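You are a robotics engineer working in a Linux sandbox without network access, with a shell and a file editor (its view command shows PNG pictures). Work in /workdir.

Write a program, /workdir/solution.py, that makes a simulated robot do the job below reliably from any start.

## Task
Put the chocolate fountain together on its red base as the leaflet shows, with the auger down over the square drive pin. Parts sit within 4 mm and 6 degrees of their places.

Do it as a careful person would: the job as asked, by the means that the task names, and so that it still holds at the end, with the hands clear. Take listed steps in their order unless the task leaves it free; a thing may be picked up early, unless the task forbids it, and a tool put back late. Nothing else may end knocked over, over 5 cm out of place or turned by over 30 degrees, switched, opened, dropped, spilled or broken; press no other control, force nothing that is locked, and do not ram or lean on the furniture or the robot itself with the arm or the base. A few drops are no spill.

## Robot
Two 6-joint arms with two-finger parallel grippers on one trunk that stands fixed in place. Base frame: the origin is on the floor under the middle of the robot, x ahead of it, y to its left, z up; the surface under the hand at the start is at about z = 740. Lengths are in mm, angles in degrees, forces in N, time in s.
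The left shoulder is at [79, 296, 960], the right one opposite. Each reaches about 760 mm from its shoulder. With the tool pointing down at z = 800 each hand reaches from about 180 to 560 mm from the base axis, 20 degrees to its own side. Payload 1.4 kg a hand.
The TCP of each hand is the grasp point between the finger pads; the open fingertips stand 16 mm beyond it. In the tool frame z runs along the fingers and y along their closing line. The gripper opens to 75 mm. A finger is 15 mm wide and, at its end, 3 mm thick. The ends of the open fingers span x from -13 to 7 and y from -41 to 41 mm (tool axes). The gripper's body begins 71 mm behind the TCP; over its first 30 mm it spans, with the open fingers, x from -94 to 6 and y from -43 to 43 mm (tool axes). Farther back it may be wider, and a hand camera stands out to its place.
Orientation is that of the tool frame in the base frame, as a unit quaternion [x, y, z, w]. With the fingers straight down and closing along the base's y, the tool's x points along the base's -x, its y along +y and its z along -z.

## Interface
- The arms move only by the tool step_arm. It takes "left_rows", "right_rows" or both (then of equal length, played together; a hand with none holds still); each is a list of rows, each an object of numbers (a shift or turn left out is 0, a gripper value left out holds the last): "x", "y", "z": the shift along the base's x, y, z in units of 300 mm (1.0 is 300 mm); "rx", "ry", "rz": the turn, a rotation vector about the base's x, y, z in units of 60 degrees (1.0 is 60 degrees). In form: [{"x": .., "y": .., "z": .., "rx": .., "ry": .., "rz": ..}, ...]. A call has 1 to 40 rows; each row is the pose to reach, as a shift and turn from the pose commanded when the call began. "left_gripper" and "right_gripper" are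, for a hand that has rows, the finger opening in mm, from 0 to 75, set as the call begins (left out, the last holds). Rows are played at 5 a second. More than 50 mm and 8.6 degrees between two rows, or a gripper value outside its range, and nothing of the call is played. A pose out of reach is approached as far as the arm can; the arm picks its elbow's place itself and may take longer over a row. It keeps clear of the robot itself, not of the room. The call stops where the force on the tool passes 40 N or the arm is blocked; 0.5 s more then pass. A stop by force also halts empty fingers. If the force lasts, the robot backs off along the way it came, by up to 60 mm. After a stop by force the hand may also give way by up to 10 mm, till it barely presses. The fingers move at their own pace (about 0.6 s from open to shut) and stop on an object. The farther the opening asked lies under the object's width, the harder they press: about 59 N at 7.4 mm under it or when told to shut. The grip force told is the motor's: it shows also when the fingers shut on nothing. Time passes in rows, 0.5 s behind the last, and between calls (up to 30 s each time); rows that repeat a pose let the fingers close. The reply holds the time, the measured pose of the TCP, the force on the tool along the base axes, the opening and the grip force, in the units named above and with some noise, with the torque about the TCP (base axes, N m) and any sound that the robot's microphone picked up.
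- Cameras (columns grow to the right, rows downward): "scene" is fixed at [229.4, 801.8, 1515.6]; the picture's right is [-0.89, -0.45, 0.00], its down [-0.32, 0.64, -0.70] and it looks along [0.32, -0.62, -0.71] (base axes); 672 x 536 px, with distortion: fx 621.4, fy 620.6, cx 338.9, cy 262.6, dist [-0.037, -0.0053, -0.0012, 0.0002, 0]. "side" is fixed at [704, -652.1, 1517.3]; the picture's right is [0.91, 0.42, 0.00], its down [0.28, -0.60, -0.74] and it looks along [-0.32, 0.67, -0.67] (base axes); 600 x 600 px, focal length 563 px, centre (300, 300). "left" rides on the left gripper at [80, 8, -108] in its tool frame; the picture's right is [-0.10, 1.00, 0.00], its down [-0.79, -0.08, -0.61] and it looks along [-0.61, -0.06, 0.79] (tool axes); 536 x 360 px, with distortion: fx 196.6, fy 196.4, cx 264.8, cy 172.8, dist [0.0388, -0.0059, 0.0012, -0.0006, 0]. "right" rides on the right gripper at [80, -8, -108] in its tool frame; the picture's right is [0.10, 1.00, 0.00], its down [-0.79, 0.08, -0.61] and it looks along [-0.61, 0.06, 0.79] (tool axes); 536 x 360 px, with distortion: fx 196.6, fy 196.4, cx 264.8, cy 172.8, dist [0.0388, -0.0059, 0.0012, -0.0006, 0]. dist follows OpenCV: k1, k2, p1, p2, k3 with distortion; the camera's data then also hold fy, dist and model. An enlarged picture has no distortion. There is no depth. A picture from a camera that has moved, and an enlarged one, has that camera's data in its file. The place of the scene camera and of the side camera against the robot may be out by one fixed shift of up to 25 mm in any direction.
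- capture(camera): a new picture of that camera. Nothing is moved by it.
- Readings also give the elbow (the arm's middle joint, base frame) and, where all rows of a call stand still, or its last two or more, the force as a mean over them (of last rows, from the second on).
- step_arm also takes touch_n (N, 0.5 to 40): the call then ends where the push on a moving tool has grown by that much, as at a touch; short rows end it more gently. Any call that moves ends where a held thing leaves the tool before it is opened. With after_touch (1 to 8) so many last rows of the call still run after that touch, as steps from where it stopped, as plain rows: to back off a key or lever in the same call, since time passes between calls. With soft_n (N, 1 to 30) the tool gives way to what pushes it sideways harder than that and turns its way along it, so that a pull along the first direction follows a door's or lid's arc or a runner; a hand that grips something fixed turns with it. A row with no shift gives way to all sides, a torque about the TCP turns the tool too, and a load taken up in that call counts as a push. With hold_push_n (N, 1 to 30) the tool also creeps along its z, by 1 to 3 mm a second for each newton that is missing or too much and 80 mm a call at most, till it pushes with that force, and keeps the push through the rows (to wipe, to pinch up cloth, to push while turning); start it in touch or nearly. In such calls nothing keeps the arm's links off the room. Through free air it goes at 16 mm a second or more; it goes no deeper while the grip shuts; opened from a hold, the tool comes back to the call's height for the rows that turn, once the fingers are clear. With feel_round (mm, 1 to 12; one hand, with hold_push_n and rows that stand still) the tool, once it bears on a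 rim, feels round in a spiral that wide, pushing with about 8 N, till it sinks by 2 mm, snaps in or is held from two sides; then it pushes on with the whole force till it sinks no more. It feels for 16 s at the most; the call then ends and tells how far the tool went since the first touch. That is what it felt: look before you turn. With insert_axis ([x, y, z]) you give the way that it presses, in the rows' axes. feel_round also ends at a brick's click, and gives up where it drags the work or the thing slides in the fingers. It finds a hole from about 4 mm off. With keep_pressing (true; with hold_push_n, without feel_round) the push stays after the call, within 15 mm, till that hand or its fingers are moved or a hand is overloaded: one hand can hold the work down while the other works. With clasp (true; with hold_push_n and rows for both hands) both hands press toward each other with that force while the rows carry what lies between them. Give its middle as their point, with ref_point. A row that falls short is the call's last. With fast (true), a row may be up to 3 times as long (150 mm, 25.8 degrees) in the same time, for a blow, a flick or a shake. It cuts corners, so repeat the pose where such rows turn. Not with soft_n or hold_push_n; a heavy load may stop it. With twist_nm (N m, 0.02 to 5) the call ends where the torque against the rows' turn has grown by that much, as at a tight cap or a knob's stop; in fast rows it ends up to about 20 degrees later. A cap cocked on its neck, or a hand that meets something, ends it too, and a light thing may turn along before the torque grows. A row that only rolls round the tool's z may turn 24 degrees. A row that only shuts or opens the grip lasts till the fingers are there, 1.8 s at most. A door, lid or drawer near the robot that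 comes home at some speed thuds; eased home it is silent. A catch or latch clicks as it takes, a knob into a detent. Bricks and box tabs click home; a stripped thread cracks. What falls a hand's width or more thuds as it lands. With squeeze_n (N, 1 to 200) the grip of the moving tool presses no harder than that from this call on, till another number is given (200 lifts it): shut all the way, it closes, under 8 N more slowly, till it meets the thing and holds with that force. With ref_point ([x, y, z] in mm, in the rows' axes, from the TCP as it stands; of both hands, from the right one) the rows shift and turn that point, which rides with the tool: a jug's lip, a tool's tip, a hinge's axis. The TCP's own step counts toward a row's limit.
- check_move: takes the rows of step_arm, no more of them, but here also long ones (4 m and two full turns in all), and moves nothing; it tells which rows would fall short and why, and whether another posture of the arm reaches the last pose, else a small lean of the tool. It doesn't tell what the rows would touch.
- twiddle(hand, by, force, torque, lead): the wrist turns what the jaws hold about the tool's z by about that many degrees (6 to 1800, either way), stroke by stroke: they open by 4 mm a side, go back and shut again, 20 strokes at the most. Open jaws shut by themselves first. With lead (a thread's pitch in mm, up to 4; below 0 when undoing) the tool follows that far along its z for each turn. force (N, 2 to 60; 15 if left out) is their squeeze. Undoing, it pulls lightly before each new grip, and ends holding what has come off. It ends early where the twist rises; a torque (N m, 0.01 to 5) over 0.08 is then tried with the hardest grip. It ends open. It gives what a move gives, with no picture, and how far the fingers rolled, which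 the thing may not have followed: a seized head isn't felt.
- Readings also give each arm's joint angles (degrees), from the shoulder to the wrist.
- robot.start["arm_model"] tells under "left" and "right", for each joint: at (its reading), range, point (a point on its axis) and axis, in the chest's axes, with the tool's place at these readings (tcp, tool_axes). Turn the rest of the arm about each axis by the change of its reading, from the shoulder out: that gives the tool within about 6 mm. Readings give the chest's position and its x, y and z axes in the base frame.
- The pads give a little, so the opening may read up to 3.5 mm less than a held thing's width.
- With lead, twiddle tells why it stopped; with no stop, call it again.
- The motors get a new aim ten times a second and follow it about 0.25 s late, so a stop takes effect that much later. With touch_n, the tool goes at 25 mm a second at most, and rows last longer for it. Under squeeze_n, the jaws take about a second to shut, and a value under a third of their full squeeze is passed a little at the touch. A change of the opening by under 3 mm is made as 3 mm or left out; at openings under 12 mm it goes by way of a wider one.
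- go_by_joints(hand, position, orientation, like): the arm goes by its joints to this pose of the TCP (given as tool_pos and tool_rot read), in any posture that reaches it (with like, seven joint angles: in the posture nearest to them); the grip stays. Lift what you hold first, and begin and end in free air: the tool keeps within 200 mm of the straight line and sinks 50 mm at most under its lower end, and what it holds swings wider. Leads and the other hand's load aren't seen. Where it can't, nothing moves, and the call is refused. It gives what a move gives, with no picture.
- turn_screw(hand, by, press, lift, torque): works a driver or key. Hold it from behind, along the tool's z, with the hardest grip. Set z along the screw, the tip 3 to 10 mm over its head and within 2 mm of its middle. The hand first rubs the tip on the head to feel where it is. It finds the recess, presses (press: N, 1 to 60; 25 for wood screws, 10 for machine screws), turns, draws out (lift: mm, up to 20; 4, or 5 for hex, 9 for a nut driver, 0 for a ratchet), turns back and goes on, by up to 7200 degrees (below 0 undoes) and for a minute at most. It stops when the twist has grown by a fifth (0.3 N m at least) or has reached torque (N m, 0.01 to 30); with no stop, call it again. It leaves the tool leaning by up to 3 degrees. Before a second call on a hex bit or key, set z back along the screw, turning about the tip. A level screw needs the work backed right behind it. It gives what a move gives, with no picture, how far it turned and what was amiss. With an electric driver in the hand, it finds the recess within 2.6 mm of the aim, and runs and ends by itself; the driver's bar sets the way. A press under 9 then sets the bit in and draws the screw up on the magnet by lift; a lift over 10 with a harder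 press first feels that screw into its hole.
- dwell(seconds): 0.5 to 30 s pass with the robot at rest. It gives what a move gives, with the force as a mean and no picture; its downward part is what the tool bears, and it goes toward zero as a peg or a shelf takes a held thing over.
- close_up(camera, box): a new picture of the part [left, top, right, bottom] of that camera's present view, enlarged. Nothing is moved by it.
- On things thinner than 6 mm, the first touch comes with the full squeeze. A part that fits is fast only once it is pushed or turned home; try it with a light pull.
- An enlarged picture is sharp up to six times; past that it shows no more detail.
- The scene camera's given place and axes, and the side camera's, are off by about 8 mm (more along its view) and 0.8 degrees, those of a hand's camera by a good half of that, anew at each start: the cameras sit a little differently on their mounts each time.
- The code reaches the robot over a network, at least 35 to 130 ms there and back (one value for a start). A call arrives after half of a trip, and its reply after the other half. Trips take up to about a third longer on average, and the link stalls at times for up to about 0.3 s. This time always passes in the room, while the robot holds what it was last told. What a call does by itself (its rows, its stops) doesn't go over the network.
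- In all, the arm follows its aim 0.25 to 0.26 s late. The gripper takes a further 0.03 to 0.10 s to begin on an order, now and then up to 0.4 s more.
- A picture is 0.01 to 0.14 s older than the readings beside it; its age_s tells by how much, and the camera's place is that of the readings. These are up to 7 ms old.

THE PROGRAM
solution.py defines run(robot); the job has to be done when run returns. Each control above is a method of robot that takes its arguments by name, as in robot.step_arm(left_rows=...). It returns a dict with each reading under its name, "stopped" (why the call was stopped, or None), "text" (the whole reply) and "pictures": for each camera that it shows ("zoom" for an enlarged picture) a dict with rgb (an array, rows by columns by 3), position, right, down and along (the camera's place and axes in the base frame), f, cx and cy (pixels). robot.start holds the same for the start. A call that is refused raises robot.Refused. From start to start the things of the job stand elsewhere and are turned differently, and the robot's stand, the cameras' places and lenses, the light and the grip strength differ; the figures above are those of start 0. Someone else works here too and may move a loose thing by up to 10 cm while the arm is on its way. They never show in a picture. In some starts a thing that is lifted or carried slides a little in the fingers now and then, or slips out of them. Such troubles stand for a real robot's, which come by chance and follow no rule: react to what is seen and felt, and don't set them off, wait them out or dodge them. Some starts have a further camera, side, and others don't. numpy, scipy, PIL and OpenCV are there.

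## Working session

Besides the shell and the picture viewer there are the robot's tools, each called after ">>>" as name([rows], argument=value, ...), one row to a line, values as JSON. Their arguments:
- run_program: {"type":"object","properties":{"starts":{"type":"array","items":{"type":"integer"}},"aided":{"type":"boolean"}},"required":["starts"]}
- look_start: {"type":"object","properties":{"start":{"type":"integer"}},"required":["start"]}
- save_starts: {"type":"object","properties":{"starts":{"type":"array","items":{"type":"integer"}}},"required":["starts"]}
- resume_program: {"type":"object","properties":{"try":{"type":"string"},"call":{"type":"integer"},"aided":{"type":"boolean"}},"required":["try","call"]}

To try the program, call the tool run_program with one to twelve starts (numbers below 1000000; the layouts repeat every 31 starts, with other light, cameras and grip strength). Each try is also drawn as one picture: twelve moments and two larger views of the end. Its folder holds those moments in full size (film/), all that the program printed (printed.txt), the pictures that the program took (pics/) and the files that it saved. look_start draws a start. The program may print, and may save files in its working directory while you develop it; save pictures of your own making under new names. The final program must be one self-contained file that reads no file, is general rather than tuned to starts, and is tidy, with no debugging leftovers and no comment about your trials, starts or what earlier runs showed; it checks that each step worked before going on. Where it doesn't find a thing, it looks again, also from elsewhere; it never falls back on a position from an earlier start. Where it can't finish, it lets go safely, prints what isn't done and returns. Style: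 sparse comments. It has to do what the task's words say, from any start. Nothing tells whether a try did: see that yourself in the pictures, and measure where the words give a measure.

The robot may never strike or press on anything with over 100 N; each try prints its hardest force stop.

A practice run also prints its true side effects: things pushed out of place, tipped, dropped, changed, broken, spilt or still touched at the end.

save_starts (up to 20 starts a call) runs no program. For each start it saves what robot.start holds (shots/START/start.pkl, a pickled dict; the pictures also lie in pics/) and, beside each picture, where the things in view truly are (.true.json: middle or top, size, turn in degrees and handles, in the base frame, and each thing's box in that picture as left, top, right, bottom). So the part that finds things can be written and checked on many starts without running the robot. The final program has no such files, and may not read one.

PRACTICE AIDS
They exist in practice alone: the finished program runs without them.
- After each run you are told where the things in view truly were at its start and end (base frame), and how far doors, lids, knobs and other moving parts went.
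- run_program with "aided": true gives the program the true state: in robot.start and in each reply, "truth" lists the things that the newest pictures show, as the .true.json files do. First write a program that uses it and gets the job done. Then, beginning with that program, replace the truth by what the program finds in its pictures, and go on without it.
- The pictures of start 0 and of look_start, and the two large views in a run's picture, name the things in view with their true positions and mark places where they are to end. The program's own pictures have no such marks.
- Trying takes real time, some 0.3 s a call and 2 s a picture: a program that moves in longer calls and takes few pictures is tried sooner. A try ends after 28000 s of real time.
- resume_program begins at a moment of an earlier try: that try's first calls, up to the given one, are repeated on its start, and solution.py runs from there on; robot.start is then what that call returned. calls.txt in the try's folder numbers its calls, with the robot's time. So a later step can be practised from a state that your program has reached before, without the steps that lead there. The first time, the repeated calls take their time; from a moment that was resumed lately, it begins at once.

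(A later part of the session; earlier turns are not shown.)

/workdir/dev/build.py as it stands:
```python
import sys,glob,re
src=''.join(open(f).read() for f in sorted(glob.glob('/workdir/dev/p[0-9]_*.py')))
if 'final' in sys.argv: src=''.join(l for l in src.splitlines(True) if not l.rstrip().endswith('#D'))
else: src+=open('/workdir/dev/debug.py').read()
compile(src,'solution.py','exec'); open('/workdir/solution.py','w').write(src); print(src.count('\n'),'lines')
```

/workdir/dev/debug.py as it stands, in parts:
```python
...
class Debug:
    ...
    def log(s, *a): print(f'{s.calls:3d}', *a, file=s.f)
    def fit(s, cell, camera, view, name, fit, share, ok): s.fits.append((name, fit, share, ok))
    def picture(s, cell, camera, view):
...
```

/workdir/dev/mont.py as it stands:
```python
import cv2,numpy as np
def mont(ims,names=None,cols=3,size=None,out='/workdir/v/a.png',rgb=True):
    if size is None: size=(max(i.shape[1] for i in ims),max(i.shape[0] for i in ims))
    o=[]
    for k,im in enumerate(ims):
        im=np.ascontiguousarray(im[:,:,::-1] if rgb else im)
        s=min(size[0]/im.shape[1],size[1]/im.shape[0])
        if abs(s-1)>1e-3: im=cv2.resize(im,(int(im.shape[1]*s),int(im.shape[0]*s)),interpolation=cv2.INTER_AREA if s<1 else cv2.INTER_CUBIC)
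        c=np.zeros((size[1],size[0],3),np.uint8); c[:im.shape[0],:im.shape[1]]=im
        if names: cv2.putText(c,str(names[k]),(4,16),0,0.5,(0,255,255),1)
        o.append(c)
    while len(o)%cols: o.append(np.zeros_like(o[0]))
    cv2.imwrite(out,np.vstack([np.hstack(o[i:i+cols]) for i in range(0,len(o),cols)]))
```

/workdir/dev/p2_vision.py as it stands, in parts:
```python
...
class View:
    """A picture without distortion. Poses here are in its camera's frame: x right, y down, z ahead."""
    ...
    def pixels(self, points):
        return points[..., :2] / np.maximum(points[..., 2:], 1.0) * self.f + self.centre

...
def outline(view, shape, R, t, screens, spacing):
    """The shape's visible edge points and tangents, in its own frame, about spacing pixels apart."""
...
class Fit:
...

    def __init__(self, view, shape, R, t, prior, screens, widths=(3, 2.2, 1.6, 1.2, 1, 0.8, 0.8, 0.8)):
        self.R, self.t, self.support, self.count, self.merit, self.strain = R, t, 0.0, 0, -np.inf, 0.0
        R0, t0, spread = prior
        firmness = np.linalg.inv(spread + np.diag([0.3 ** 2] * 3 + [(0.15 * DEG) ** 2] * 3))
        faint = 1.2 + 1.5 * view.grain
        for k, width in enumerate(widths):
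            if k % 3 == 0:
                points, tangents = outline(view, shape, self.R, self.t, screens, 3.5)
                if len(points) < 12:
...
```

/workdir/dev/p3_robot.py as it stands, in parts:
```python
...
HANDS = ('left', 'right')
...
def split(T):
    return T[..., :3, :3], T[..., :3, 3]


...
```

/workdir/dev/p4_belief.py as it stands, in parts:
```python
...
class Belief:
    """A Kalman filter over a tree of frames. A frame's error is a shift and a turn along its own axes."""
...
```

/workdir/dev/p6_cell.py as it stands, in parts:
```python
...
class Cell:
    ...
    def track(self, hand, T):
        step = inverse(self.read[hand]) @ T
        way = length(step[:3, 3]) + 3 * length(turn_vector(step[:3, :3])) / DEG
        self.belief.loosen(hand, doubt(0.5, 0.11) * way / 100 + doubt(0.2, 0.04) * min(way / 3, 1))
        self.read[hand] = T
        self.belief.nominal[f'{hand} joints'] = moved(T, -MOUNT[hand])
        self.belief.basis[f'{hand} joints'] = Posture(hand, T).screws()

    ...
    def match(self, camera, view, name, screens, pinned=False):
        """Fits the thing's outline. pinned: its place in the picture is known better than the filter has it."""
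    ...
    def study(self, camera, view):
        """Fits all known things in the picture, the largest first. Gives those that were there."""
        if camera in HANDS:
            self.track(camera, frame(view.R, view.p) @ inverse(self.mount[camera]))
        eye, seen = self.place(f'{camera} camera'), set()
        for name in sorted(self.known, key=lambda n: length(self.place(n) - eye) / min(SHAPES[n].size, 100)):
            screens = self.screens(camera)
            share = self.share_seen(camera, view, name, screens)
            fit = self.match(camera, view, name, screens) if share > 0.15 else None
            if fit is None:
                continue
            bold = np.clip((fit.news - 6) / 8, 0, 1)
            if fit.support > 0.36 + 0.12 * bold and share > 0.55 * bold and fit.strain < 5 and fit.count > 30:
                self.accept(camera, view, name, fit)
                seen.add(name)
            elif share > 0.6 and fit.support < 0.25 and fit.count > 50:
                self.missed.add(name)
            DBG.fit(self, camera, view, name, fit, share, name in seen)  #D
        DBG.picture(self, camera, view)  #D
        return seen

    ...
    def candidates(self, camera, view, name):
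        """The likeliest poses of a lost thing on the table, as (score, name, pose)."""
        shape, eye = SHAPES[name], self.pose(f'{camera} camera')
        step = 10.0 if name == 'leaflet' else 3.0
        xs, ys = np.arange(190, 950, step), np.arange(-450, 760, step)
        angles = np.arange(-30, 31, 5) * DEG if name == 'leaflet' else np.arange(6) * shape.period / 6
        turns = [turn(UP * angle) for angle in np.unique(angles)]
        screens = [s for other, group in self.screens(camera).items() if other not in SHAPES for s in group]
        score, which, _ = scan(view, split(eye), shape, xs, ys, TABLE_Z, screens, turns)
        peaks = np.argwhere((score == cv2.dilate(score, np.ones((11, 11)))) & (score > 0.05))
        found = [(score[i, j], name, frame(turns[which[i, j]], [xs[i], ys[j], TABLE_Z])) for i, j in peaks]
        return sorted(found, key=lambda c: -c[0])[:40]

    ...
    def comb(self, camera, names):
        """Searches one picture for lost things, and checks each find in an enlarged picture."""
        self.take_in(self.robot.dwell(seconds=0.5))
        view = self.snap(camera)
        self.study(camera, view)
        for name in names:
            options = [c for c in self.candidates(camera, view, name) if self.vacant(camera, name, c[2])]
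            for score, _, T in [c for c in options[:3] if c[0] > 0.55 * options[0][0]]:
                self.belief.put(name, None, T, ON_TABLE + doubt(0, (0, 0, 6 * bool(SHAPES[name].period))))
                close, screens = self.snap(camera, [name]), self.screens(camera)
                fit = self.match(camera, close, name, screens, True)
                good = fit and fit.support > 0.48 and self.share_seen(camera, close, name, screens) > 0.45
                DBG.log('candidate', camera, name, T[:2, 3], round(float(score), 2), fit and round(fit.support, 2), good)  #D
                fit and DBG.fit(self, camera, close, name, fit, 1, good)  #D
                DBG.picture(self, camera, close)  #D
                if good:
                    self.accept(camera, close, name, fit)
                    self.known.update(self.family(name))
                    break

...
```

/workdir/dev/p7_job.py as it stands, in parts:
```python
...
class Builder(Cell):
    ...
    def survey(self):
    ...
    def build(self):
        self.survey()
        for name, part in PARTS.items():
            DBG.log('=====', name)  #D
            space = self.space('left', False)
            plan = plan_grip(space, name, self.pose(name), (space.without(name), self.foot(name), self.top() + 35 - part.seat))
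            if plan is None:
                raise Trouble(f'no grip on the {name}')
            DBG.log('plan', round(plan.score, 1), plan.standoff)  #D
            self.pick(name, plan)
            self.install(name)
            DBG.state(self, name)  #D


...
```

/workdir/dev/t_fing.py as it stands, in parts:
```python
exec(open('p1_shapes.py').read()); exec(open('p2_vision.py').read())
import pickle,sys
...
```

```bash
cd /workdir; cut -c1-420 runs/007_start2/log.txt | grep -v candidate; cat > dev/dv.py <<'EOF'
import sys,glob,cv2
from mont import mont
d=glob.glob(f'/workdir/runs/{sys.argv[1]}*')[0]; ns=[]
for a in sys.argv[2:]:
    ns+=list(range(int(a.split('-')[0]),int(a.split('-')[-1])+1))
ims=[cv2.imread(f'{d}/dbg/{n:03d}.jpg') for n in ns]
mont(ims,ns,cols=2 if len(ns)<5 else 3 if len(ns)<10 else 4,size=(600,480) if len(ns)<5 else (500,400) if len(ns)<10 else (375,300),rgb=False)
EOF
```

```text
  1 fingers left 0.92
  2  mv l 13r [ 12.8 153.4  44.5] err [0.9 1.1 0.2] [-0.2  0.2 -0.1] F [ 1  0 -1] op 74.9
  3 fingers right 0.85
  4  mv r 27r [  26.8 -408.8   44.9] err [ 1.6 -0.6 -1. ] [ 0.1 -0.   0.3] F [2 0 1] op 74.9
  6 pic 0 scene x1.0 
  7 pic 1 scene x3.8 !ba43/100/s1n18
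  8 pic 2 scene x3.9 !ba25/100/s1n15
  9 pic 3 scene x2.0 le56/100/s3n16
 10 pic 4 scene x4.6 !bo30/100/s2n17
 11 pic 5 scene x3.8 !bo12/100/s1n13
 12 pic 6 scene x4.4 !lati43/100/s3n15
 13 pic 7 scene x4.7 smti87/100/s8n18
 14 pic 8 scene x5.9 pebl56/100/s2n17
 15 pic 9 scene x5.3 lotu80/100/s6n16
 16 pic 10 scene x6.0 shtu77/100/s6n15
 17 pic 11 scene x5.6 cr88/100/s5n14
 19 pic 12 side x1.0 !le31/45/s4n10 au74/96/s1n11 pebl67/96/s1n3 shtu75/100/s2n4 lotu64/62/s1n2 cr70/52/s1n2
 20 pic 13 side x4.7 ba52/100/s2n15
 21 pic 14 side x2.9 bo75/100/s6n18
 22 pic 15 side x5.5 lati87/100/s2n14
 25 pic 16 scene x1.0 le60/65/s3n2 ba76/100/s0n3 bo55/100/s2n3 lati73/100/s2n3 au82/96/s2n2 smti78/100/s1n1 lotu63/100/s1n0 pebl74/93/s1n0 shtu68/100/s0n0 cr82/100/s0n0
 25 pic 17 side x1.0 bo63/100/s4n2 !le22/45/s3n1 ba68/91/s1n0 au73/96/s1n1 lati80/75/s0n0 pebl70/84/s1n1 shtu74/100/s0n1 lotu65/61/s0n0 cr72/55/s0n0
 25 STATE found cpu 11 auger [-7.6 11.5 -0.3] yaw -49.4; base [-9.7 11.6 -0.1]; bowl [-10.1  14.7   0.2]; crown [-9.3  9.2  0.1]; large tier [-9.5 11.7 -0. ]; leaflet [182  89 740] yaw 0.1; long tube [-6.7  9.5 -0. ]; peg block [-9.1 11.9 -0.2] yaw 34.3; short tube [-8.6 13.9  0. ]; small tier [-9.8 10.2  0. ] | err [ 0.  0.  0.  0. -0.  0.] [ 0.  0.  0.  0. -0. -0.]
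 27 pic 18 right x1.0 
 27 STATE calibrated right cpu 11 auger [-7.6 11.5 -0.3] yaw -49.4; base [-9.7 11.6 -0.1]; bowl [-10.1  14.7   0.2]; crown [-9.3  9.2  0.1]; large tier [-9.5 11.7 -0. ]; leaflet [182  89 740] yaw 0.1; long tube [-6.7  9.5 -0. ]; peg block [-9.1 11.9 -0.2] yaw 34.3; short tube [-8.6 13.9  0. ]; small tier [-9.8 10.2  0. ] | err [ 0.  0.  0.  0. -0.  0.] [ 0.  0.  0. -0. -0. -0.]
 29 pic 19 left x1.0 bo74/91/s2n17 ba81/69/s3n8 au75/96/s3n2 shtu69/64/s0n2 pebl65/96/s1n1 lotu69/100/s2n1
 29 STATE calibrated left cpu 11 auger [-2.6  3.  -0.2] yaw -50.2; base [-4.1  3.2 -0.1]; bowl [-3.2  5.8  0.2]; crown [-4.7  1.4  0. ]; large tier [-4.4  4.  -0. ]; leaflet [187  81 740] yaw -0.1; long tube [-1.4  1.1 -0.1]; peg block [-3.9  3.1 -0.1] yaw 34.2; short tube [-2.8  5.8  0.1]; small tier [-5.2  2.7  0. ] | err [-4.7  2.4 -6.1 -0.4  3.1 -1.5] [ 0.  0.  0.  0. -0. -0.]
 31 pic 20 left x1.0 bo60/100/s3n3 ba82/70/s1n2 au74/96/s2n1 shtu71/64/s1n1 pebl68/96/s0n1 lotu70/100/s1n1
 33 pic 21 left x6.0 ba86/31/s5n10 pi83/100/s1n5
 33 STATE pin cpu 12 auger [-3.1  3.1 -0.2] yaw -50.5; base [-4.9  3.6 -0. ]; bowl [-3.1  5.2  0.2]; crown [-5.5  2.2  0. ]; large tier [-5.   4.7 -0. ]; leaflet [187  82 740] yaw -0.1; long tube [-2.1  1.5 -0.1]; peg block [-4.3  3.1 -0.1] yaw 34.2; pin [466 263 740] yaw 1.9; short tube [-3.1  5.7  0.1]; small tier [-5.9  3.6  0. ] | err [-3.5  1.7 -6.6 -0.5  3.1 -1.4] [ 0.  0.  0.  0. -0. -0.]
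 33 ===== bowl
 33 END cpu 12
```

```bash
cd /workdir/dev; grep candidate ../runs/007_start2/log.txt; python3 dv.py 007 1 3 4 6 13 14 16 20 21
```

```text
  7 candidate scene base [490. 279.] 0.29 0.43 False
  8 candidate scene base [481. 324.] 0.2 0.25 False
  9 candidate scene leaflet [200.  90.] 0.24 0.56 True
 10 candidate scene bowl [388. 639.] 0.18 0.3 False
 11 candidate scene bowl [463. 285.] 0.11 0.12 False
 12 candidate scene large tier [346.  63.] 0.27 0.43 False
 13 candidate scene small tier [ 316. -126.] 0.27 0.87 True
 14 candidate scene peg block [505. 441.] 0.27 0.56 True
 15 candidate scene long tube [667. 306.] 0.35 0.8 True
 16 candidate scene short tube [370. 405.] 0.32 0.77 True
 17 candidate scene crown [ 451. -114.] 0.42 0.88 True
 20 candidate side base [466. 267.] 0.26 0.52 True
 21 candidate side bowl [403. 600.] 0.23 0.75 True
 22 candidate side large tier [361.  48.] 0.2 0.87 True
```

View /workdir/v/a.png

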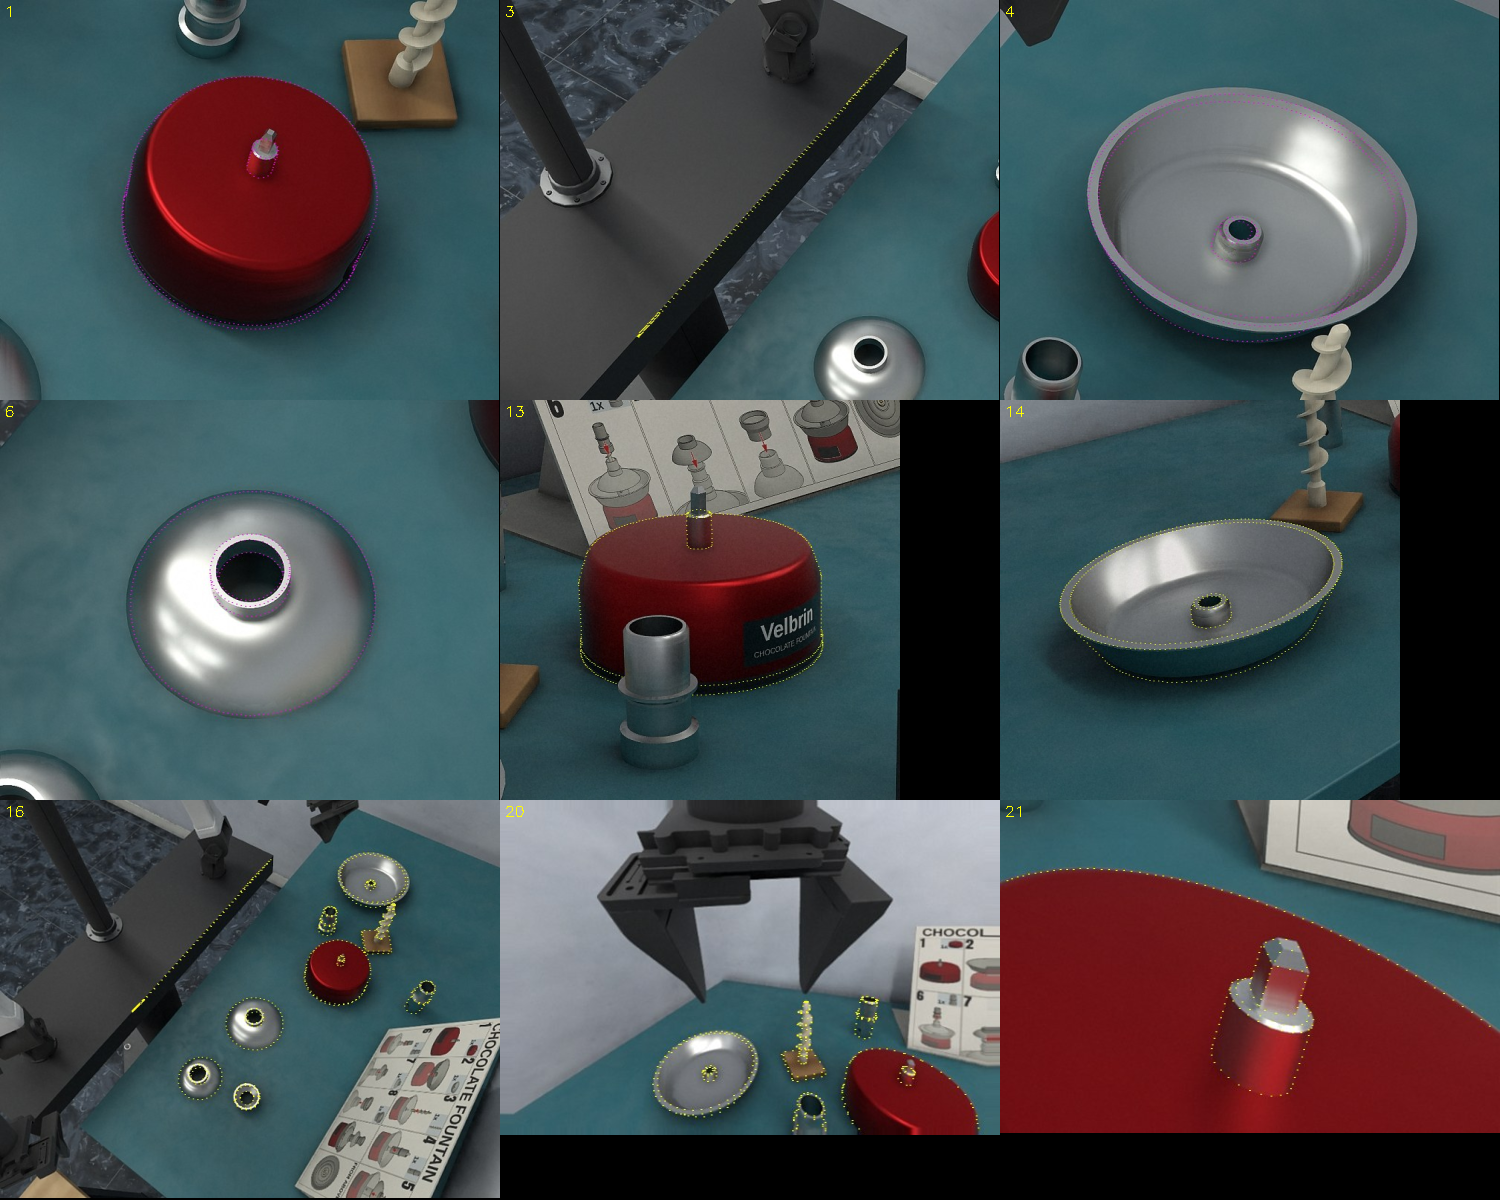

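```bash
cd /workdir/dev; python3 - <<'EOF'
s=open('debug.py').read()
s=s.replace("""    def fit(s, cell""","""    def keep(s, cell, camera, view, name=None):
        d = {k: v for k, v in cell.__dict__.items() if k not in ('robot', 'lens', 'belief', 'reply', 'plans')}
        v = dict(png=cv2.imencode('.png', view.rgb)[1], f=view.f, cx=view.centre[0] + .5, cy=view.centre[1] + .5, position=view.p, right=view.R[:, 0], down=view.R[:, 1], along=view.R[:, 2])
        pickle.dump(dict(cell=d, belief=cell.belief.__dict__, camera=camera, view=v, name=name, truth=s.truth), open(f'dbg/{s.n:03d}.pkl', 'wb'))
    def fit(s, cell""",1)
open('debug.py','w').write(s)
s=open('p6_cell.py').read()
s=s.replace('''        if camera in HANDS:
            self.track(camera''','''        DBG.keep(self, camera, view)  #D
        if camera in HANDS:
            self.track(camera''')
s=s.replace('''                fit = self.match(camera, close, name, screens, True)
''','''                DBG.keep(self, camera, close, name)  #D
                fit = self.match(camera, close, name, screens, True)
''')
s=s.replace("xs, ys = np.arange(190, 950, step), np.arange(-450, 760, step)","xs, ys = np.arange(500 if name == 'leaflet' else 190, 980, step), np.arange(-450, 760, step)")
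open('p6_cell.py','w').write(s)
s=open('p2_vision.py').read()
s=s.replace("widths=(3, 2.2, 1.6, 1.2, 1, 0.8, 0.8, 0.8)","widths=(5, 4, 3, 2.5, 2, 1.6, 1.2, 1, 0.8, 0.8, 0.8)")
open('p2_vision.py','w').write(s)
s=open('p7_job.py').read()
s=s.replace("        self.survey()\n","        self.survey()\n        return  #D SURVEY #D\n")
open('p7_job.py','w').write(s)
EOF
python3 build.py
cat > rp.py <<'EOF'
# offline replay helpers
import glob,pickle,io
exec(''.join(open(f).read() for f in sorted(glob.glob('/workdir/dev/p[0-9]_*.py')))+open('/workdir/dev/debug.py').read())
from mont import mont
class Quiet:
    def __init__(s): s.fits=[]
    def __getattr__(s,k): return lambda *a,**kw: None
    def fit(s,cell,camera,view,name,fit,share,ok): s.fits.append((name,fit,share,ok))
DBG=Quiet()
def load(run,n=None):
    f=run if n is None else glob.glob(f'/workdir/runs/{run}*/dbg/{n:03d}.pkl')[0]
    d=pickle.load(open(f,'rb')); c=Builder.__new__(Builder); c.__dict__=d['cell']; c.belief=Belief(); c.belief.__dict__=d['belief']
    v=View(dict(d['view'],rgb=cv2.imdecode(d['view']['png'],1))); c.truth=d['truth']
    return c,d['camera'],v,d['name']
def draw(im,v,sh,R,t,scr=(),col=(255,255,0),k=1):
    P,_=outline(v,sh,R,t,scr,6/k)
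    for u in ((v.pixels(P@R.T+t)+.5)*k-.5).round().astype(int): im[u[1]:u[1]+2,u[0]:u[0]+2]=col
EOF
```

```text
1423 lines
```

>>> run_program(starts=[2,6,9,14,25,27], aided=true)

```text
start 2: the program ran to its end; ended at 47 s after 37 calls; force stops 0; side effects: none; picture: runs/008_start2/film.png
truly, at the start (base frame, mm): fountain base middle [471.0, 259.0, 795.0], turned -87.0 degrees; fountain bowl middle [406.0, 588.0, 760.0], turned 178.0 degrees; fountain auger middle [509.0, 418.0, 825.0], turned -55.0 degrees; long tower tube middle [669.0, 291.0, 792.0], turned 139.0 degrees; large fountain tier middle [368.0, 36.0, 760.0], turned -81.0 degrees; short tower tube middle [373.0, 383.0, 778.0], turned 86.0 degrees; small fountain tier middle [341.0, -147.0, 758.0], turned 80.0 degrees; fountain crown middle [459.0, -127.0, 755.0], turned 48.0 degrees; peg block middle [509.0, 418.0, 755.0], turned -55.0 degrees
truly, at the end (base frame, mm): fountain base middle [471.0, 259.0, 795.0], turned -87.0 degrees; fountain bowl middle [406.0, 588.0, 760.0], turned 178.0 degrees; fountain auger middle [509.0, 418.0, 825.0], turned -55.0 degrees; long tower tube middle [669.0, 291.0, 792.0], turned 139.0 degrees; large fountain tier middle [368.0, 36.0, 760.0], turned -81.0 degrees; short tower tube middle [373.0, 383.0, 778.0], turned 86.0 degrees; small fountain tier middle [341.0, -147.0, 758.0], turned 80.0 degrees; fountain crown middle [459.0, -127.0, 755.0], turned 48.0 degrees; peg block middle [509.0, 418.0, 755.0], turned -55.0 degrees; fountain leaflet middle [739.0, -9.0, 873.0], turned -91.0 degrees; red plug middle [404.0, -735.0, 747.0], turned -90.0 degrees

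start 6: the program ran to its end; ended at 43 s after 35 calls; force stops 0; side effects: none; picture: runs/008_start6/film.png
truly, at the start (base frame, mm): fountain base middle [528.0, 156.0, 795.0], turned 71.0 degrees; fountain bowl middle [481.0, 463.0, 760.0], turned -8.0 degrees; fountain auger middle [711.0, 259.0, 825.0], turned -99.0 degrees; long tower tube middle [722.0, 421.0, 792.0], turned -80.0 degrees; large fountain tier middle [471.0, -39.0, 760.0], turned -88.0 degrees; short tower tube middle [501.0, -172.0, 778.0], turned -165.0 degrees; small fountain tier middle [473.0, -306.0, 758.0], turned -152.0 degrees; fountain crown middle [427.0, -170.0, 755.0], turned 176.0 degrees
truly, at the end (base frame, mm): fountain base middle [528.0, 156.0, 795.0], turned 71.0 degrees; fountain bowl middle [481.0, 463.0, 760.0], turned -8.0 degrees; fountain auger middle [711.0, 259.0, 825.0], turned -99.0 degrees; long tower tube middle [722.0, 421.0, 792.0], turned -80.0 degrees; large fountain tier middle [471.0, -39.0, 760.0], turned -88.0 degrees; short tower tube middle [501.0, -172.0, 778.0], turned -165.0 degrees; small fountain tier middle [473.0, -306.0, 758.0], turned -152.0 degrees; fountain crown middle [427.0, -170.0, 755.0], turned 176.0 degrees; peg block middle [711.0, 259.0, 755.0], turned -99.0 degrees; fountain leaflet middle [719.0, -182.0, 873.0], turned -84.0 degrees

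start 9: the program ran to its end; ended at 55 s after 57 calls; force stops 0; side effects: none; picture: runs/008_start9/film.png
truly, at the start (base frame, mm): fountain base middle [345.0, 220.0, 795.0], turned 166.0 degrees; fountain bowl middle [311.0, 509.0, 760.0], turned -179.0 degrees; fountain auger middle [479.0, 464.0, 825.0], turned -95.0 degrees; long tower tube middle [459.0, 561.0, 792.0], turned 152.0 degrees; large fountain tier middle [244.0, 9.0, 760.0], turned -95.0 degrees; short tower tube middle [541.0, -77.0, 778.0], turned -115.0 degrees; small fountain tier middle [395.0, -139.0, 758.0], turned -10.0 degrees; fountain crown middle [525.0, 34.0, 755.0], turned -169.0 degrees; peg block middle [479.0, 464.0, 755.0], turned -95.0 degrees
truly, at the end (base frame, mm): fountain base middle [345.0, 220.0, 795.0], turned 166.0 degrees; fountain bowl middle [311.0, 509.0, 760.0], turned -179.0 degrees; fountain auger middle [479.0, 464.0, 825.0], turned -95.0 degrees; long tower tube middle [459.0, 561.0, 792.0], turned 152.0 degrees; large fountain tier middle [244.0, 9.0, 760.0], turned -95.0 degrees; short tower tube middle [541.0, -77.0, 778.0], turned -115.0 degrees; small fountain tier middle [395.0, -139.0, 758.0], turned -10.0 degrees; fountain crown middle [525.0, 34.0, 755.0], turned -169.0 degrees; peg block middle [479.0, 464.0, 755.0], turned -95.0 degrees

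start 14: the program ran to its end; ended at 43 s after 33 calls; force stops 0; side effects: none; picture: runs/008_start14/film.png
truly, at the start (base frame, mm): fountain base middle [492.0, 153.0, 795.0], turned -159.0 degrees; fountain bowl middle [381.0, 400.0, 760.0], turned -77.0 degrees; fountain auger middle [630.0, 364.0, 825.0], turned -59.0 degrees; long tower tube middle [633.0, 537.0, 792.0], turned 41.0 degrees; large fountain tier middle [378.0, -63.0, 760.0], turned -86.0 degrees; short tower tube middle [322.0, 150.0, 778.0], turned 76.0 degrees; small fountain tier middle [406.0, -296.0, 758.0], turned 60.0 degrees; fountain crown middle [515.0, -102.0, 755.0], turned 13.0 degrees
truly, at the end (base frame, mm): fountain base middle [492.0, 153.0, 795.0], turned -159.0 degrees; fountain bowl middle [381.0, 400.0, 760.0], turned -77.0 degrees; fountain auger middle [630.0, 364.0, 825.0], turned -59.0 degrees; long tower tube middle [633.0, 537.0, 792.0], turned 41.0 degrees; large fountain tier middle [378.0, -63.0, 760.0], turned -86.0 degrees; short tower tube middle [322.0, 150.0, 778.0], turned 76.0 degrees; small fountain tier middle [406.0, -296.0, 758.0], turned 60.0 degrees; fountain crown middle [515.0, -102.0, 755.0], turned 13.0 degrees; peg block middle [630.0, 364.0, 755.0], turned -59.0 degrees; fountain leaflet middle [775.0, -29.0, 873.0], turned -97.0 degrees

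start 25: the program ran to its end; ended at 43 s after 31 calls; force stops 0; side effects: none; picture: runs/008_start25/film.png
truly, at the start (base frame, mm): fountain base middle [490.0, 211.0, 795.0], turned -96.0 degrees; fountain bowl middle [472.0, 492.0, 760.0], turned 98.0 degrees; fountain auger middle [640.0, 361.0, 825.0], turned -86.0 degrees; long tower tube middle [653.0, 260.0, 792.0], turned -126.0 degrees; large fountain tier middle [480.0, 15.0, 760.0], turned 84.0 degrees; short tower tube middle [344.0, 263.0, 778.0], turned 160.0 degrees; small fountain tier middle [493.0, -193.0, 758.0], turned -156.0 degrees; fountain crown middle [684.0, 36.0, 755.0], turned 4.0 degrees; peg block middle [640.0, 361.0, 755.0], turned -86.0 degrees
truly, at the end (base frame, mm): fountain base middle [490.0, 211.0, 795.0], turned -96.0 degrees; fountain bowl middle [472.0, 492.0, 760.0], turned 98.0 degrees; fountain auger middle [640.0, 361.0, 825.0], turned -86.0 degrees; long tower tube middle [653.0, 260.0, 792.0], turned -126.0 degrees; large fountain tier middle [480.0, 15.0, 760.0], turned 84.0 degrees; short tower tube middle [344.0, 263.0, 778.0], turned 160.0 degrees; small fountain tier middle [493.0, -193.0, 758.0], turned -156.0 degrees; fountain crown middle [684.0, 36.0, 755.0], turned 4.0 degrees; peg block middle [640.0, 361.0, 755.0], turned -86.0 degrees

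start 27: the program ran to its end; ended at 39 s after 37 calls; force stops 0; side effects: none; picture: runs/008_start27/film.png
truly, at the start (base frame, mm): fountain base middle [420.0, 271.0, 795.0], turned -94.0 degrees; fountain bowl middle [368.0, 517.0, 760.0], turned -91.0 degrees; fountain auger middle [619.0, 462.0, 825.0], turned -117.0 degrees; long tower tube middle [533.0, 610.0, 792.0], turned 129.0 degrees; large fountain tier middle [339.0, 49.0, 760.0], turned -125.0 degrees; short tower tube middle [558.0, 83.0, 778.0], turned -102.0 degrees; small fountain tier middle [418.0, -170.0, 758.0], turned 179.0 degrees; fountain crown middle [488.0, -28.0, 755.0], turned 166.0 degrees; peg block middle [619.0, 462.0, 755.0], turned -117.0 degrees
truly, at the end (base frame, mm): fountain base middle [420.0, 271.0, 795.0], turned -94.0 degrees; fountain bowl middle [368.0, 517.0, 760.0], turned -91.0 degrees; fountain auger middle [619.0, 462.0, 825.0], turned -117.0 degrees; long tower tube middle [533.0, 610.0, 792.0], turned 129.0 degrees; large fountain tier middle [339.0, 49.0, 760.0], turned -125.0 degrees; short tower tube middle [558.0, 83.0, 778.0], turned -102.0 degrees; small fountain tier middle [418.0, -170.0, 758.0], turned 179.0 degrees; fountain crown middle [488.0, -28.0, 755.0], turned 166.0 degrees; red plug middle [404.0, -735.0, 747.0], turned -90.0 degrees; red lead middle [297.0, -800.0, 743.0]
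081, in comb
    self.take_in(self.robot.dwell(seconds=0.5))
                 ~~~~~~~~~~~~~~~~^^^^^^^^^^^^^
  File "solution.py", line 1379, in call
    return s.note(getattr(robot, k)(**kw))
           ~~~~~~^^^^^^^^^^^^^^^^^^^^^^^^^
  File "solution.py", line 1385, in note
    if old and s.f and (np.abs(np.array(old['centre']) - t['centre']).max() > 1.5 or abs(old['tilt'] - t['tilt']) > 1): s.log('   TRUE', n, t['centre'], t['foot_top_z'], 'tilt', t['tilt'], 'yaw', t['yaw'])
                                                                                         ~~~^^^^^^^^
KeyError: 'tilt'
```

```bash
cd /workdir; sed -i "s/abs(old\['tilt'\] - t\['tilt'\]) > 1)/abs(old.get('tilt', 0) - t.get('tilt', 0)) > 1) and n in SHAPES/" dev/debug.py; for s in 2 6 9 14 25 27; do echo "== $s"; grep candidate runs/008_start$s/log.txt | awk '{$1="";$2=""; printf "%s;", $0}' | sed 's/\. / /g; s/\.\]/]/g; s/  */ /g'; echo; grep -A2 "STATE calibrated right" runs/008_start$s/log.txt | grep pic | cut -c1-200;  grep "STATE pin" runs/008_start$s/log.txt | cut -c1-500; done
```

```text
== 2
 scene base [490 279] 0.29 0.68 True; scene leaflet [760 -10] 0.21 0.81 True; scene bowl [433 600] 0.21 0.41 False; scene large tier [388 45] 0.29 0.85 True; scene small tier [ 358 -138] 0.27 0.88 True; scene peg block [535 429] 0.25 0.46 False; scene peg block [ 376 -408] 0.18 0.48 False; scene peg block [ 301 -405] 0.18 0.32 False; scene long tube [694 300] 0.35 0.78 True; scene short tube [397 396] 0.33 0.78 True; scene crown [ 475 -120] 0.43 0.87 True; side bowl [424 603] 0.2 0.74 True; side peg block [ 793 -411] 0.22 0.17 False; side peg block [517 429] 0.2 0.53 True;
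 37 STATE pin cpu 16 auger [ 1.1 15.  -0.1] yaw -56.3; base [-0.7 13.4  0.4]; bowl [ 0.2 16.  -0.1]; crown [-2.  10.8  0.1]; large tier [-1.3 12.9  0.1]; leaflet [-20.5  14.6  -0.4] yaw -1.7; long tube [ 2.3 13.5  0. ]; peg block [ 0.6 14.8 -0.2] yaw 34.7; pin [470 272 740] yaw 2.7; short tube [ 0.9 15.2 -0. ]; small tier [-2.  12.1  0. ] | err [-0.6 16.1 -5.9 -1.6  3.  -1.5] [ 5.8 -7.3 -9.6 -2.7  1.1 -1.2]
== 6
 scene base [526 114] 0.22 0.61 True; scene leaflet [ 690 -200] 0.36 0.82 True; scene bowl [460 438] 0.19 0.84 True; scene large tier [448 -63] 0.23 0.63 True; scene small tier [ 451 -330] 0.26 0.74 True; scene peg block [694 228] 0.23 0.43 False; scene peg block [211 -21] 0.15 0.12 False; scene peg block [808 -51] 0.14 0.08 False; scene long tube [703 390] 0.34 0.77 True; scene short tube [ 481 -198] 0.3 0.75 True; scene crown [ 409 -198] 0.28 0.71 True; side peg block [706 237] 0.25 0.5 True;
 35 STATE pin cpu 15 auger [  4.1 -10.1   0.1] yaw -83.7; base [ 4.1 -8.6 -0.1]; bowl [ 3.4 -9.7  0. ]; crown [ 3.1 -8.2  0. ]; large tier [ 2.8 -8.3 -0. ]; leaflet [-18.9 -10.   -0.1] yaw 5.7; long tube [ 2.1 -9.6  0.1]; peg block [  3.8 -10.3  -0. ] yaw 81.4; pin [532 147 740] yaw 70.6; short tube [ 3.  -8.1  0.1]; small tier [ 3.  -7.6  0. ] | err [ 1.5 -9.1  2.1  1.2 -0.4  0.8] [-8.1 -3.5 10.5  1.8 -1.6 -1.5]
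== 9
 scene base [580 366] 0.16 0.17 False; scene base [868 474] 0.14 0.11 False; scene base [733 558] 0.14 0.1 False; scene leaflet [950 580] 0.15 0.35 False; scene leaflet [500 720] 0.11 0.18 False; scene leaflet [820 0] 0.11 0.51 True; scene bowl [382 666] 0.15 0.27 False; scene bowl [799 594] 0.1 0.08 False; scene bowl [463 687] 0.09 0.12 False; scene large tier [442 -63] 0.16 0.18 False; scene large tier [379 660] 0.12 0.14 False; scene large tier [865 603] 0.12 0.1 False; scene small tier [448 -60] 0.31 0.26 False; scene peg block [433 759] 0.27 0.26 False; scene peg block [682 615] 0.23 0.27 False; scene peg block [562 432] 0.2 0.28 False; scene long tube [487 351] 0.2 0.27 False; scene long tube [535 726] 0.19 0.36 False; scene long tube [373 663] 0.18 0.19 False; scene short tube [412 -96] 0.2 0.17 False; scene short tube [607 12] 0.17 0.19 False; scene short tube [502 375] 0.16 0.18 False; scene crown [415 741] 0.21 0.22 False; scene crown [ 415 -105] 0.17 0.15 False; scene crown [664 609] 0.16 0.12 False; side base [328 240] 0.26 0.63 True; side bowl [298 519] 0.22 0.74 True; side large tier [232 3] 0.25 0.65 True; side small tier [ 382 -144] 0.16 0.58 True; side peg block [463 453] 0.25 0.6 True; side long tube [ 523 -108] 0.19 0.18 False; side long tube [442 549] 0.19 0.54 True; side short tube [526 -81] 0.25 0.74 True; side crown [511 27] 0.23 0.63 True;
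 57 STATE pin cpu 21 auger [ 6.7 -6.8 -0.2] yaw -97.0; base [ 3.7 -3.1  0.1]; bowl [ 8.  -5.7  0.2]; crown [ 1.7 -7.7 -0. ]; large tier [ 0.8 -3.5 -0.1]; leaflet [800  79 740] yaw 1.6; long tube [ 8.2 -6.7 -0.1]; peg block [ 6.8 -7.  -0.1] yaw -5.9; pin [349 217 740] yaw 75.4; short tube [ 0.  -7.9  0. ]; small tier [-0.7 -5.8  0. ] | err [ 3.7 -3.9  2.7 -0.5 -0.4  1.3] [-4.1 -2.   0.5  1.  -0.1 -2.3]
== 14
 scene base [502 147] 0.31 0.75 True; scene leaflet [790 -40] 0.29 0.79 True; scene bowl [388 396] 0.25 0.44 False; scene large tier [382 -69] 0.25 0.84 True; scene small tier [ 409 -303] 0.28 0.84 True; scene peg block [637 354] 0.27 0.52 True; scene long tube [637 531] 0.32 0.79 True; scene short tube [325 144] 0.29 0.83 True; scene crown [ 517 -108] 0.38 0.81 True; side bowl [385 393] 0.26 0.81 True;
 33 STATE pin cpu 15 auger [ 0.9 -4.1  0.1] yaw -59.6; base [-0.2 -2.1  0.1]; bowl [ 1.6 -3.8  0.1]; crown [-1.9 -3.3  0.1]; large tier [-1.1 -2.3 -0. ]; leaflet [-22.5  -2.1  -0.2] yaw -7.3; long tube [ 1.8 -4.8 -0. ]; peg block [ 0.8 -4.4 -0. ] yaw 30.2; pin [492 151 740] yaw 20.4; short tube [ 0.1 -2.7 -0. ]; small tier [-2.3 -2.5  0.1] | err [  1.    7.7 -17.3   1.6   6.4  -0.2] [-5.9  0.7  5.1 -0.4 -3.7  2.6]
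== 25
 scene base [496 255] 0.32 0.7 True; scene leaflet [840 -20] 0.31 0.77 True; scene bowl [451 501] 0.26 0.48 True; scene large tier [457 15] 0.28 0.68 True; scene small tier [ 472 -189] 0.24 0.7 True; scene peg block [616 360] 0.29 0.41 False; scene peg block [190 465] 0.21 0.52 True; scene long tube [628 261] 0.3 0.74 True; scene short tube [322 264] 0.23 0.78 True; scene crown [664 39] 0.34 0.73 True;
 31 STATE pin cpu 14 auger [-418.5  110.7    0. ] yaw -11.3; base [ 0.  -0.3 -0. ]; bowl [-0.4 -0.7  0.1]; crown [ 0.  -1.7  0.1]; large tier [-0.1 -0.9 -0. ]; leaflet [853 -22 740] yaw -0.0; long tube [-0.1 -1.1 -0. ]; peg block [-418.6  110.7    0. ] yaw -11.3; pin [490 211 740] yaw -6.4; short tube [ 0.7 -0.2 -0. ]; small tier [-0.7 -0.5  0.1] | err [-2.2  1.7 -1.3  2.1  0.5 -0.8] [-2.   0.3  4.2  0.8 -0.4  1.6]
== 27
 scene base [397 273] 0.28 0.45 False; scene base [358 204] 0.21 0.29 False; scene base [352 516] 0.16 0.23 False; scene leaflet [770 -60] 0.23 0.8 True; scene bowl [352 522] 0.28 0.85 True; scene large tier [322 60] 0.23 0.78 True; scene small tier [ 397 -162] 0.28 0.78 True; scene peg block [607 465] 0.21 0.45 False; scene peg block [ 652 -405] 0.19 0.37 False; scene peg block [ 868 -405] 0.16 0.14 False; scene long tube [526 615] 0.31 0.78 True; scene short tube [544 93] 0.29 0.74 True; scene crown [472 -24] 0.23 0.7 True; side base [403 282] 0.18 0.4 False; side base [418 372] 0.14 0.2 False; side base [442 657] 0.12 0.1 False; side peg block [604 465] 0.26 0.62 True; scene base [406 273] 0.3 0.47 False; scene base [367 207] 0.22 0.19 False; side base [403 279] 0.2 0.39 False; side base [415 369] 0.16 0.18 False; side base [439 651] 0.12 0.09 False;
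```

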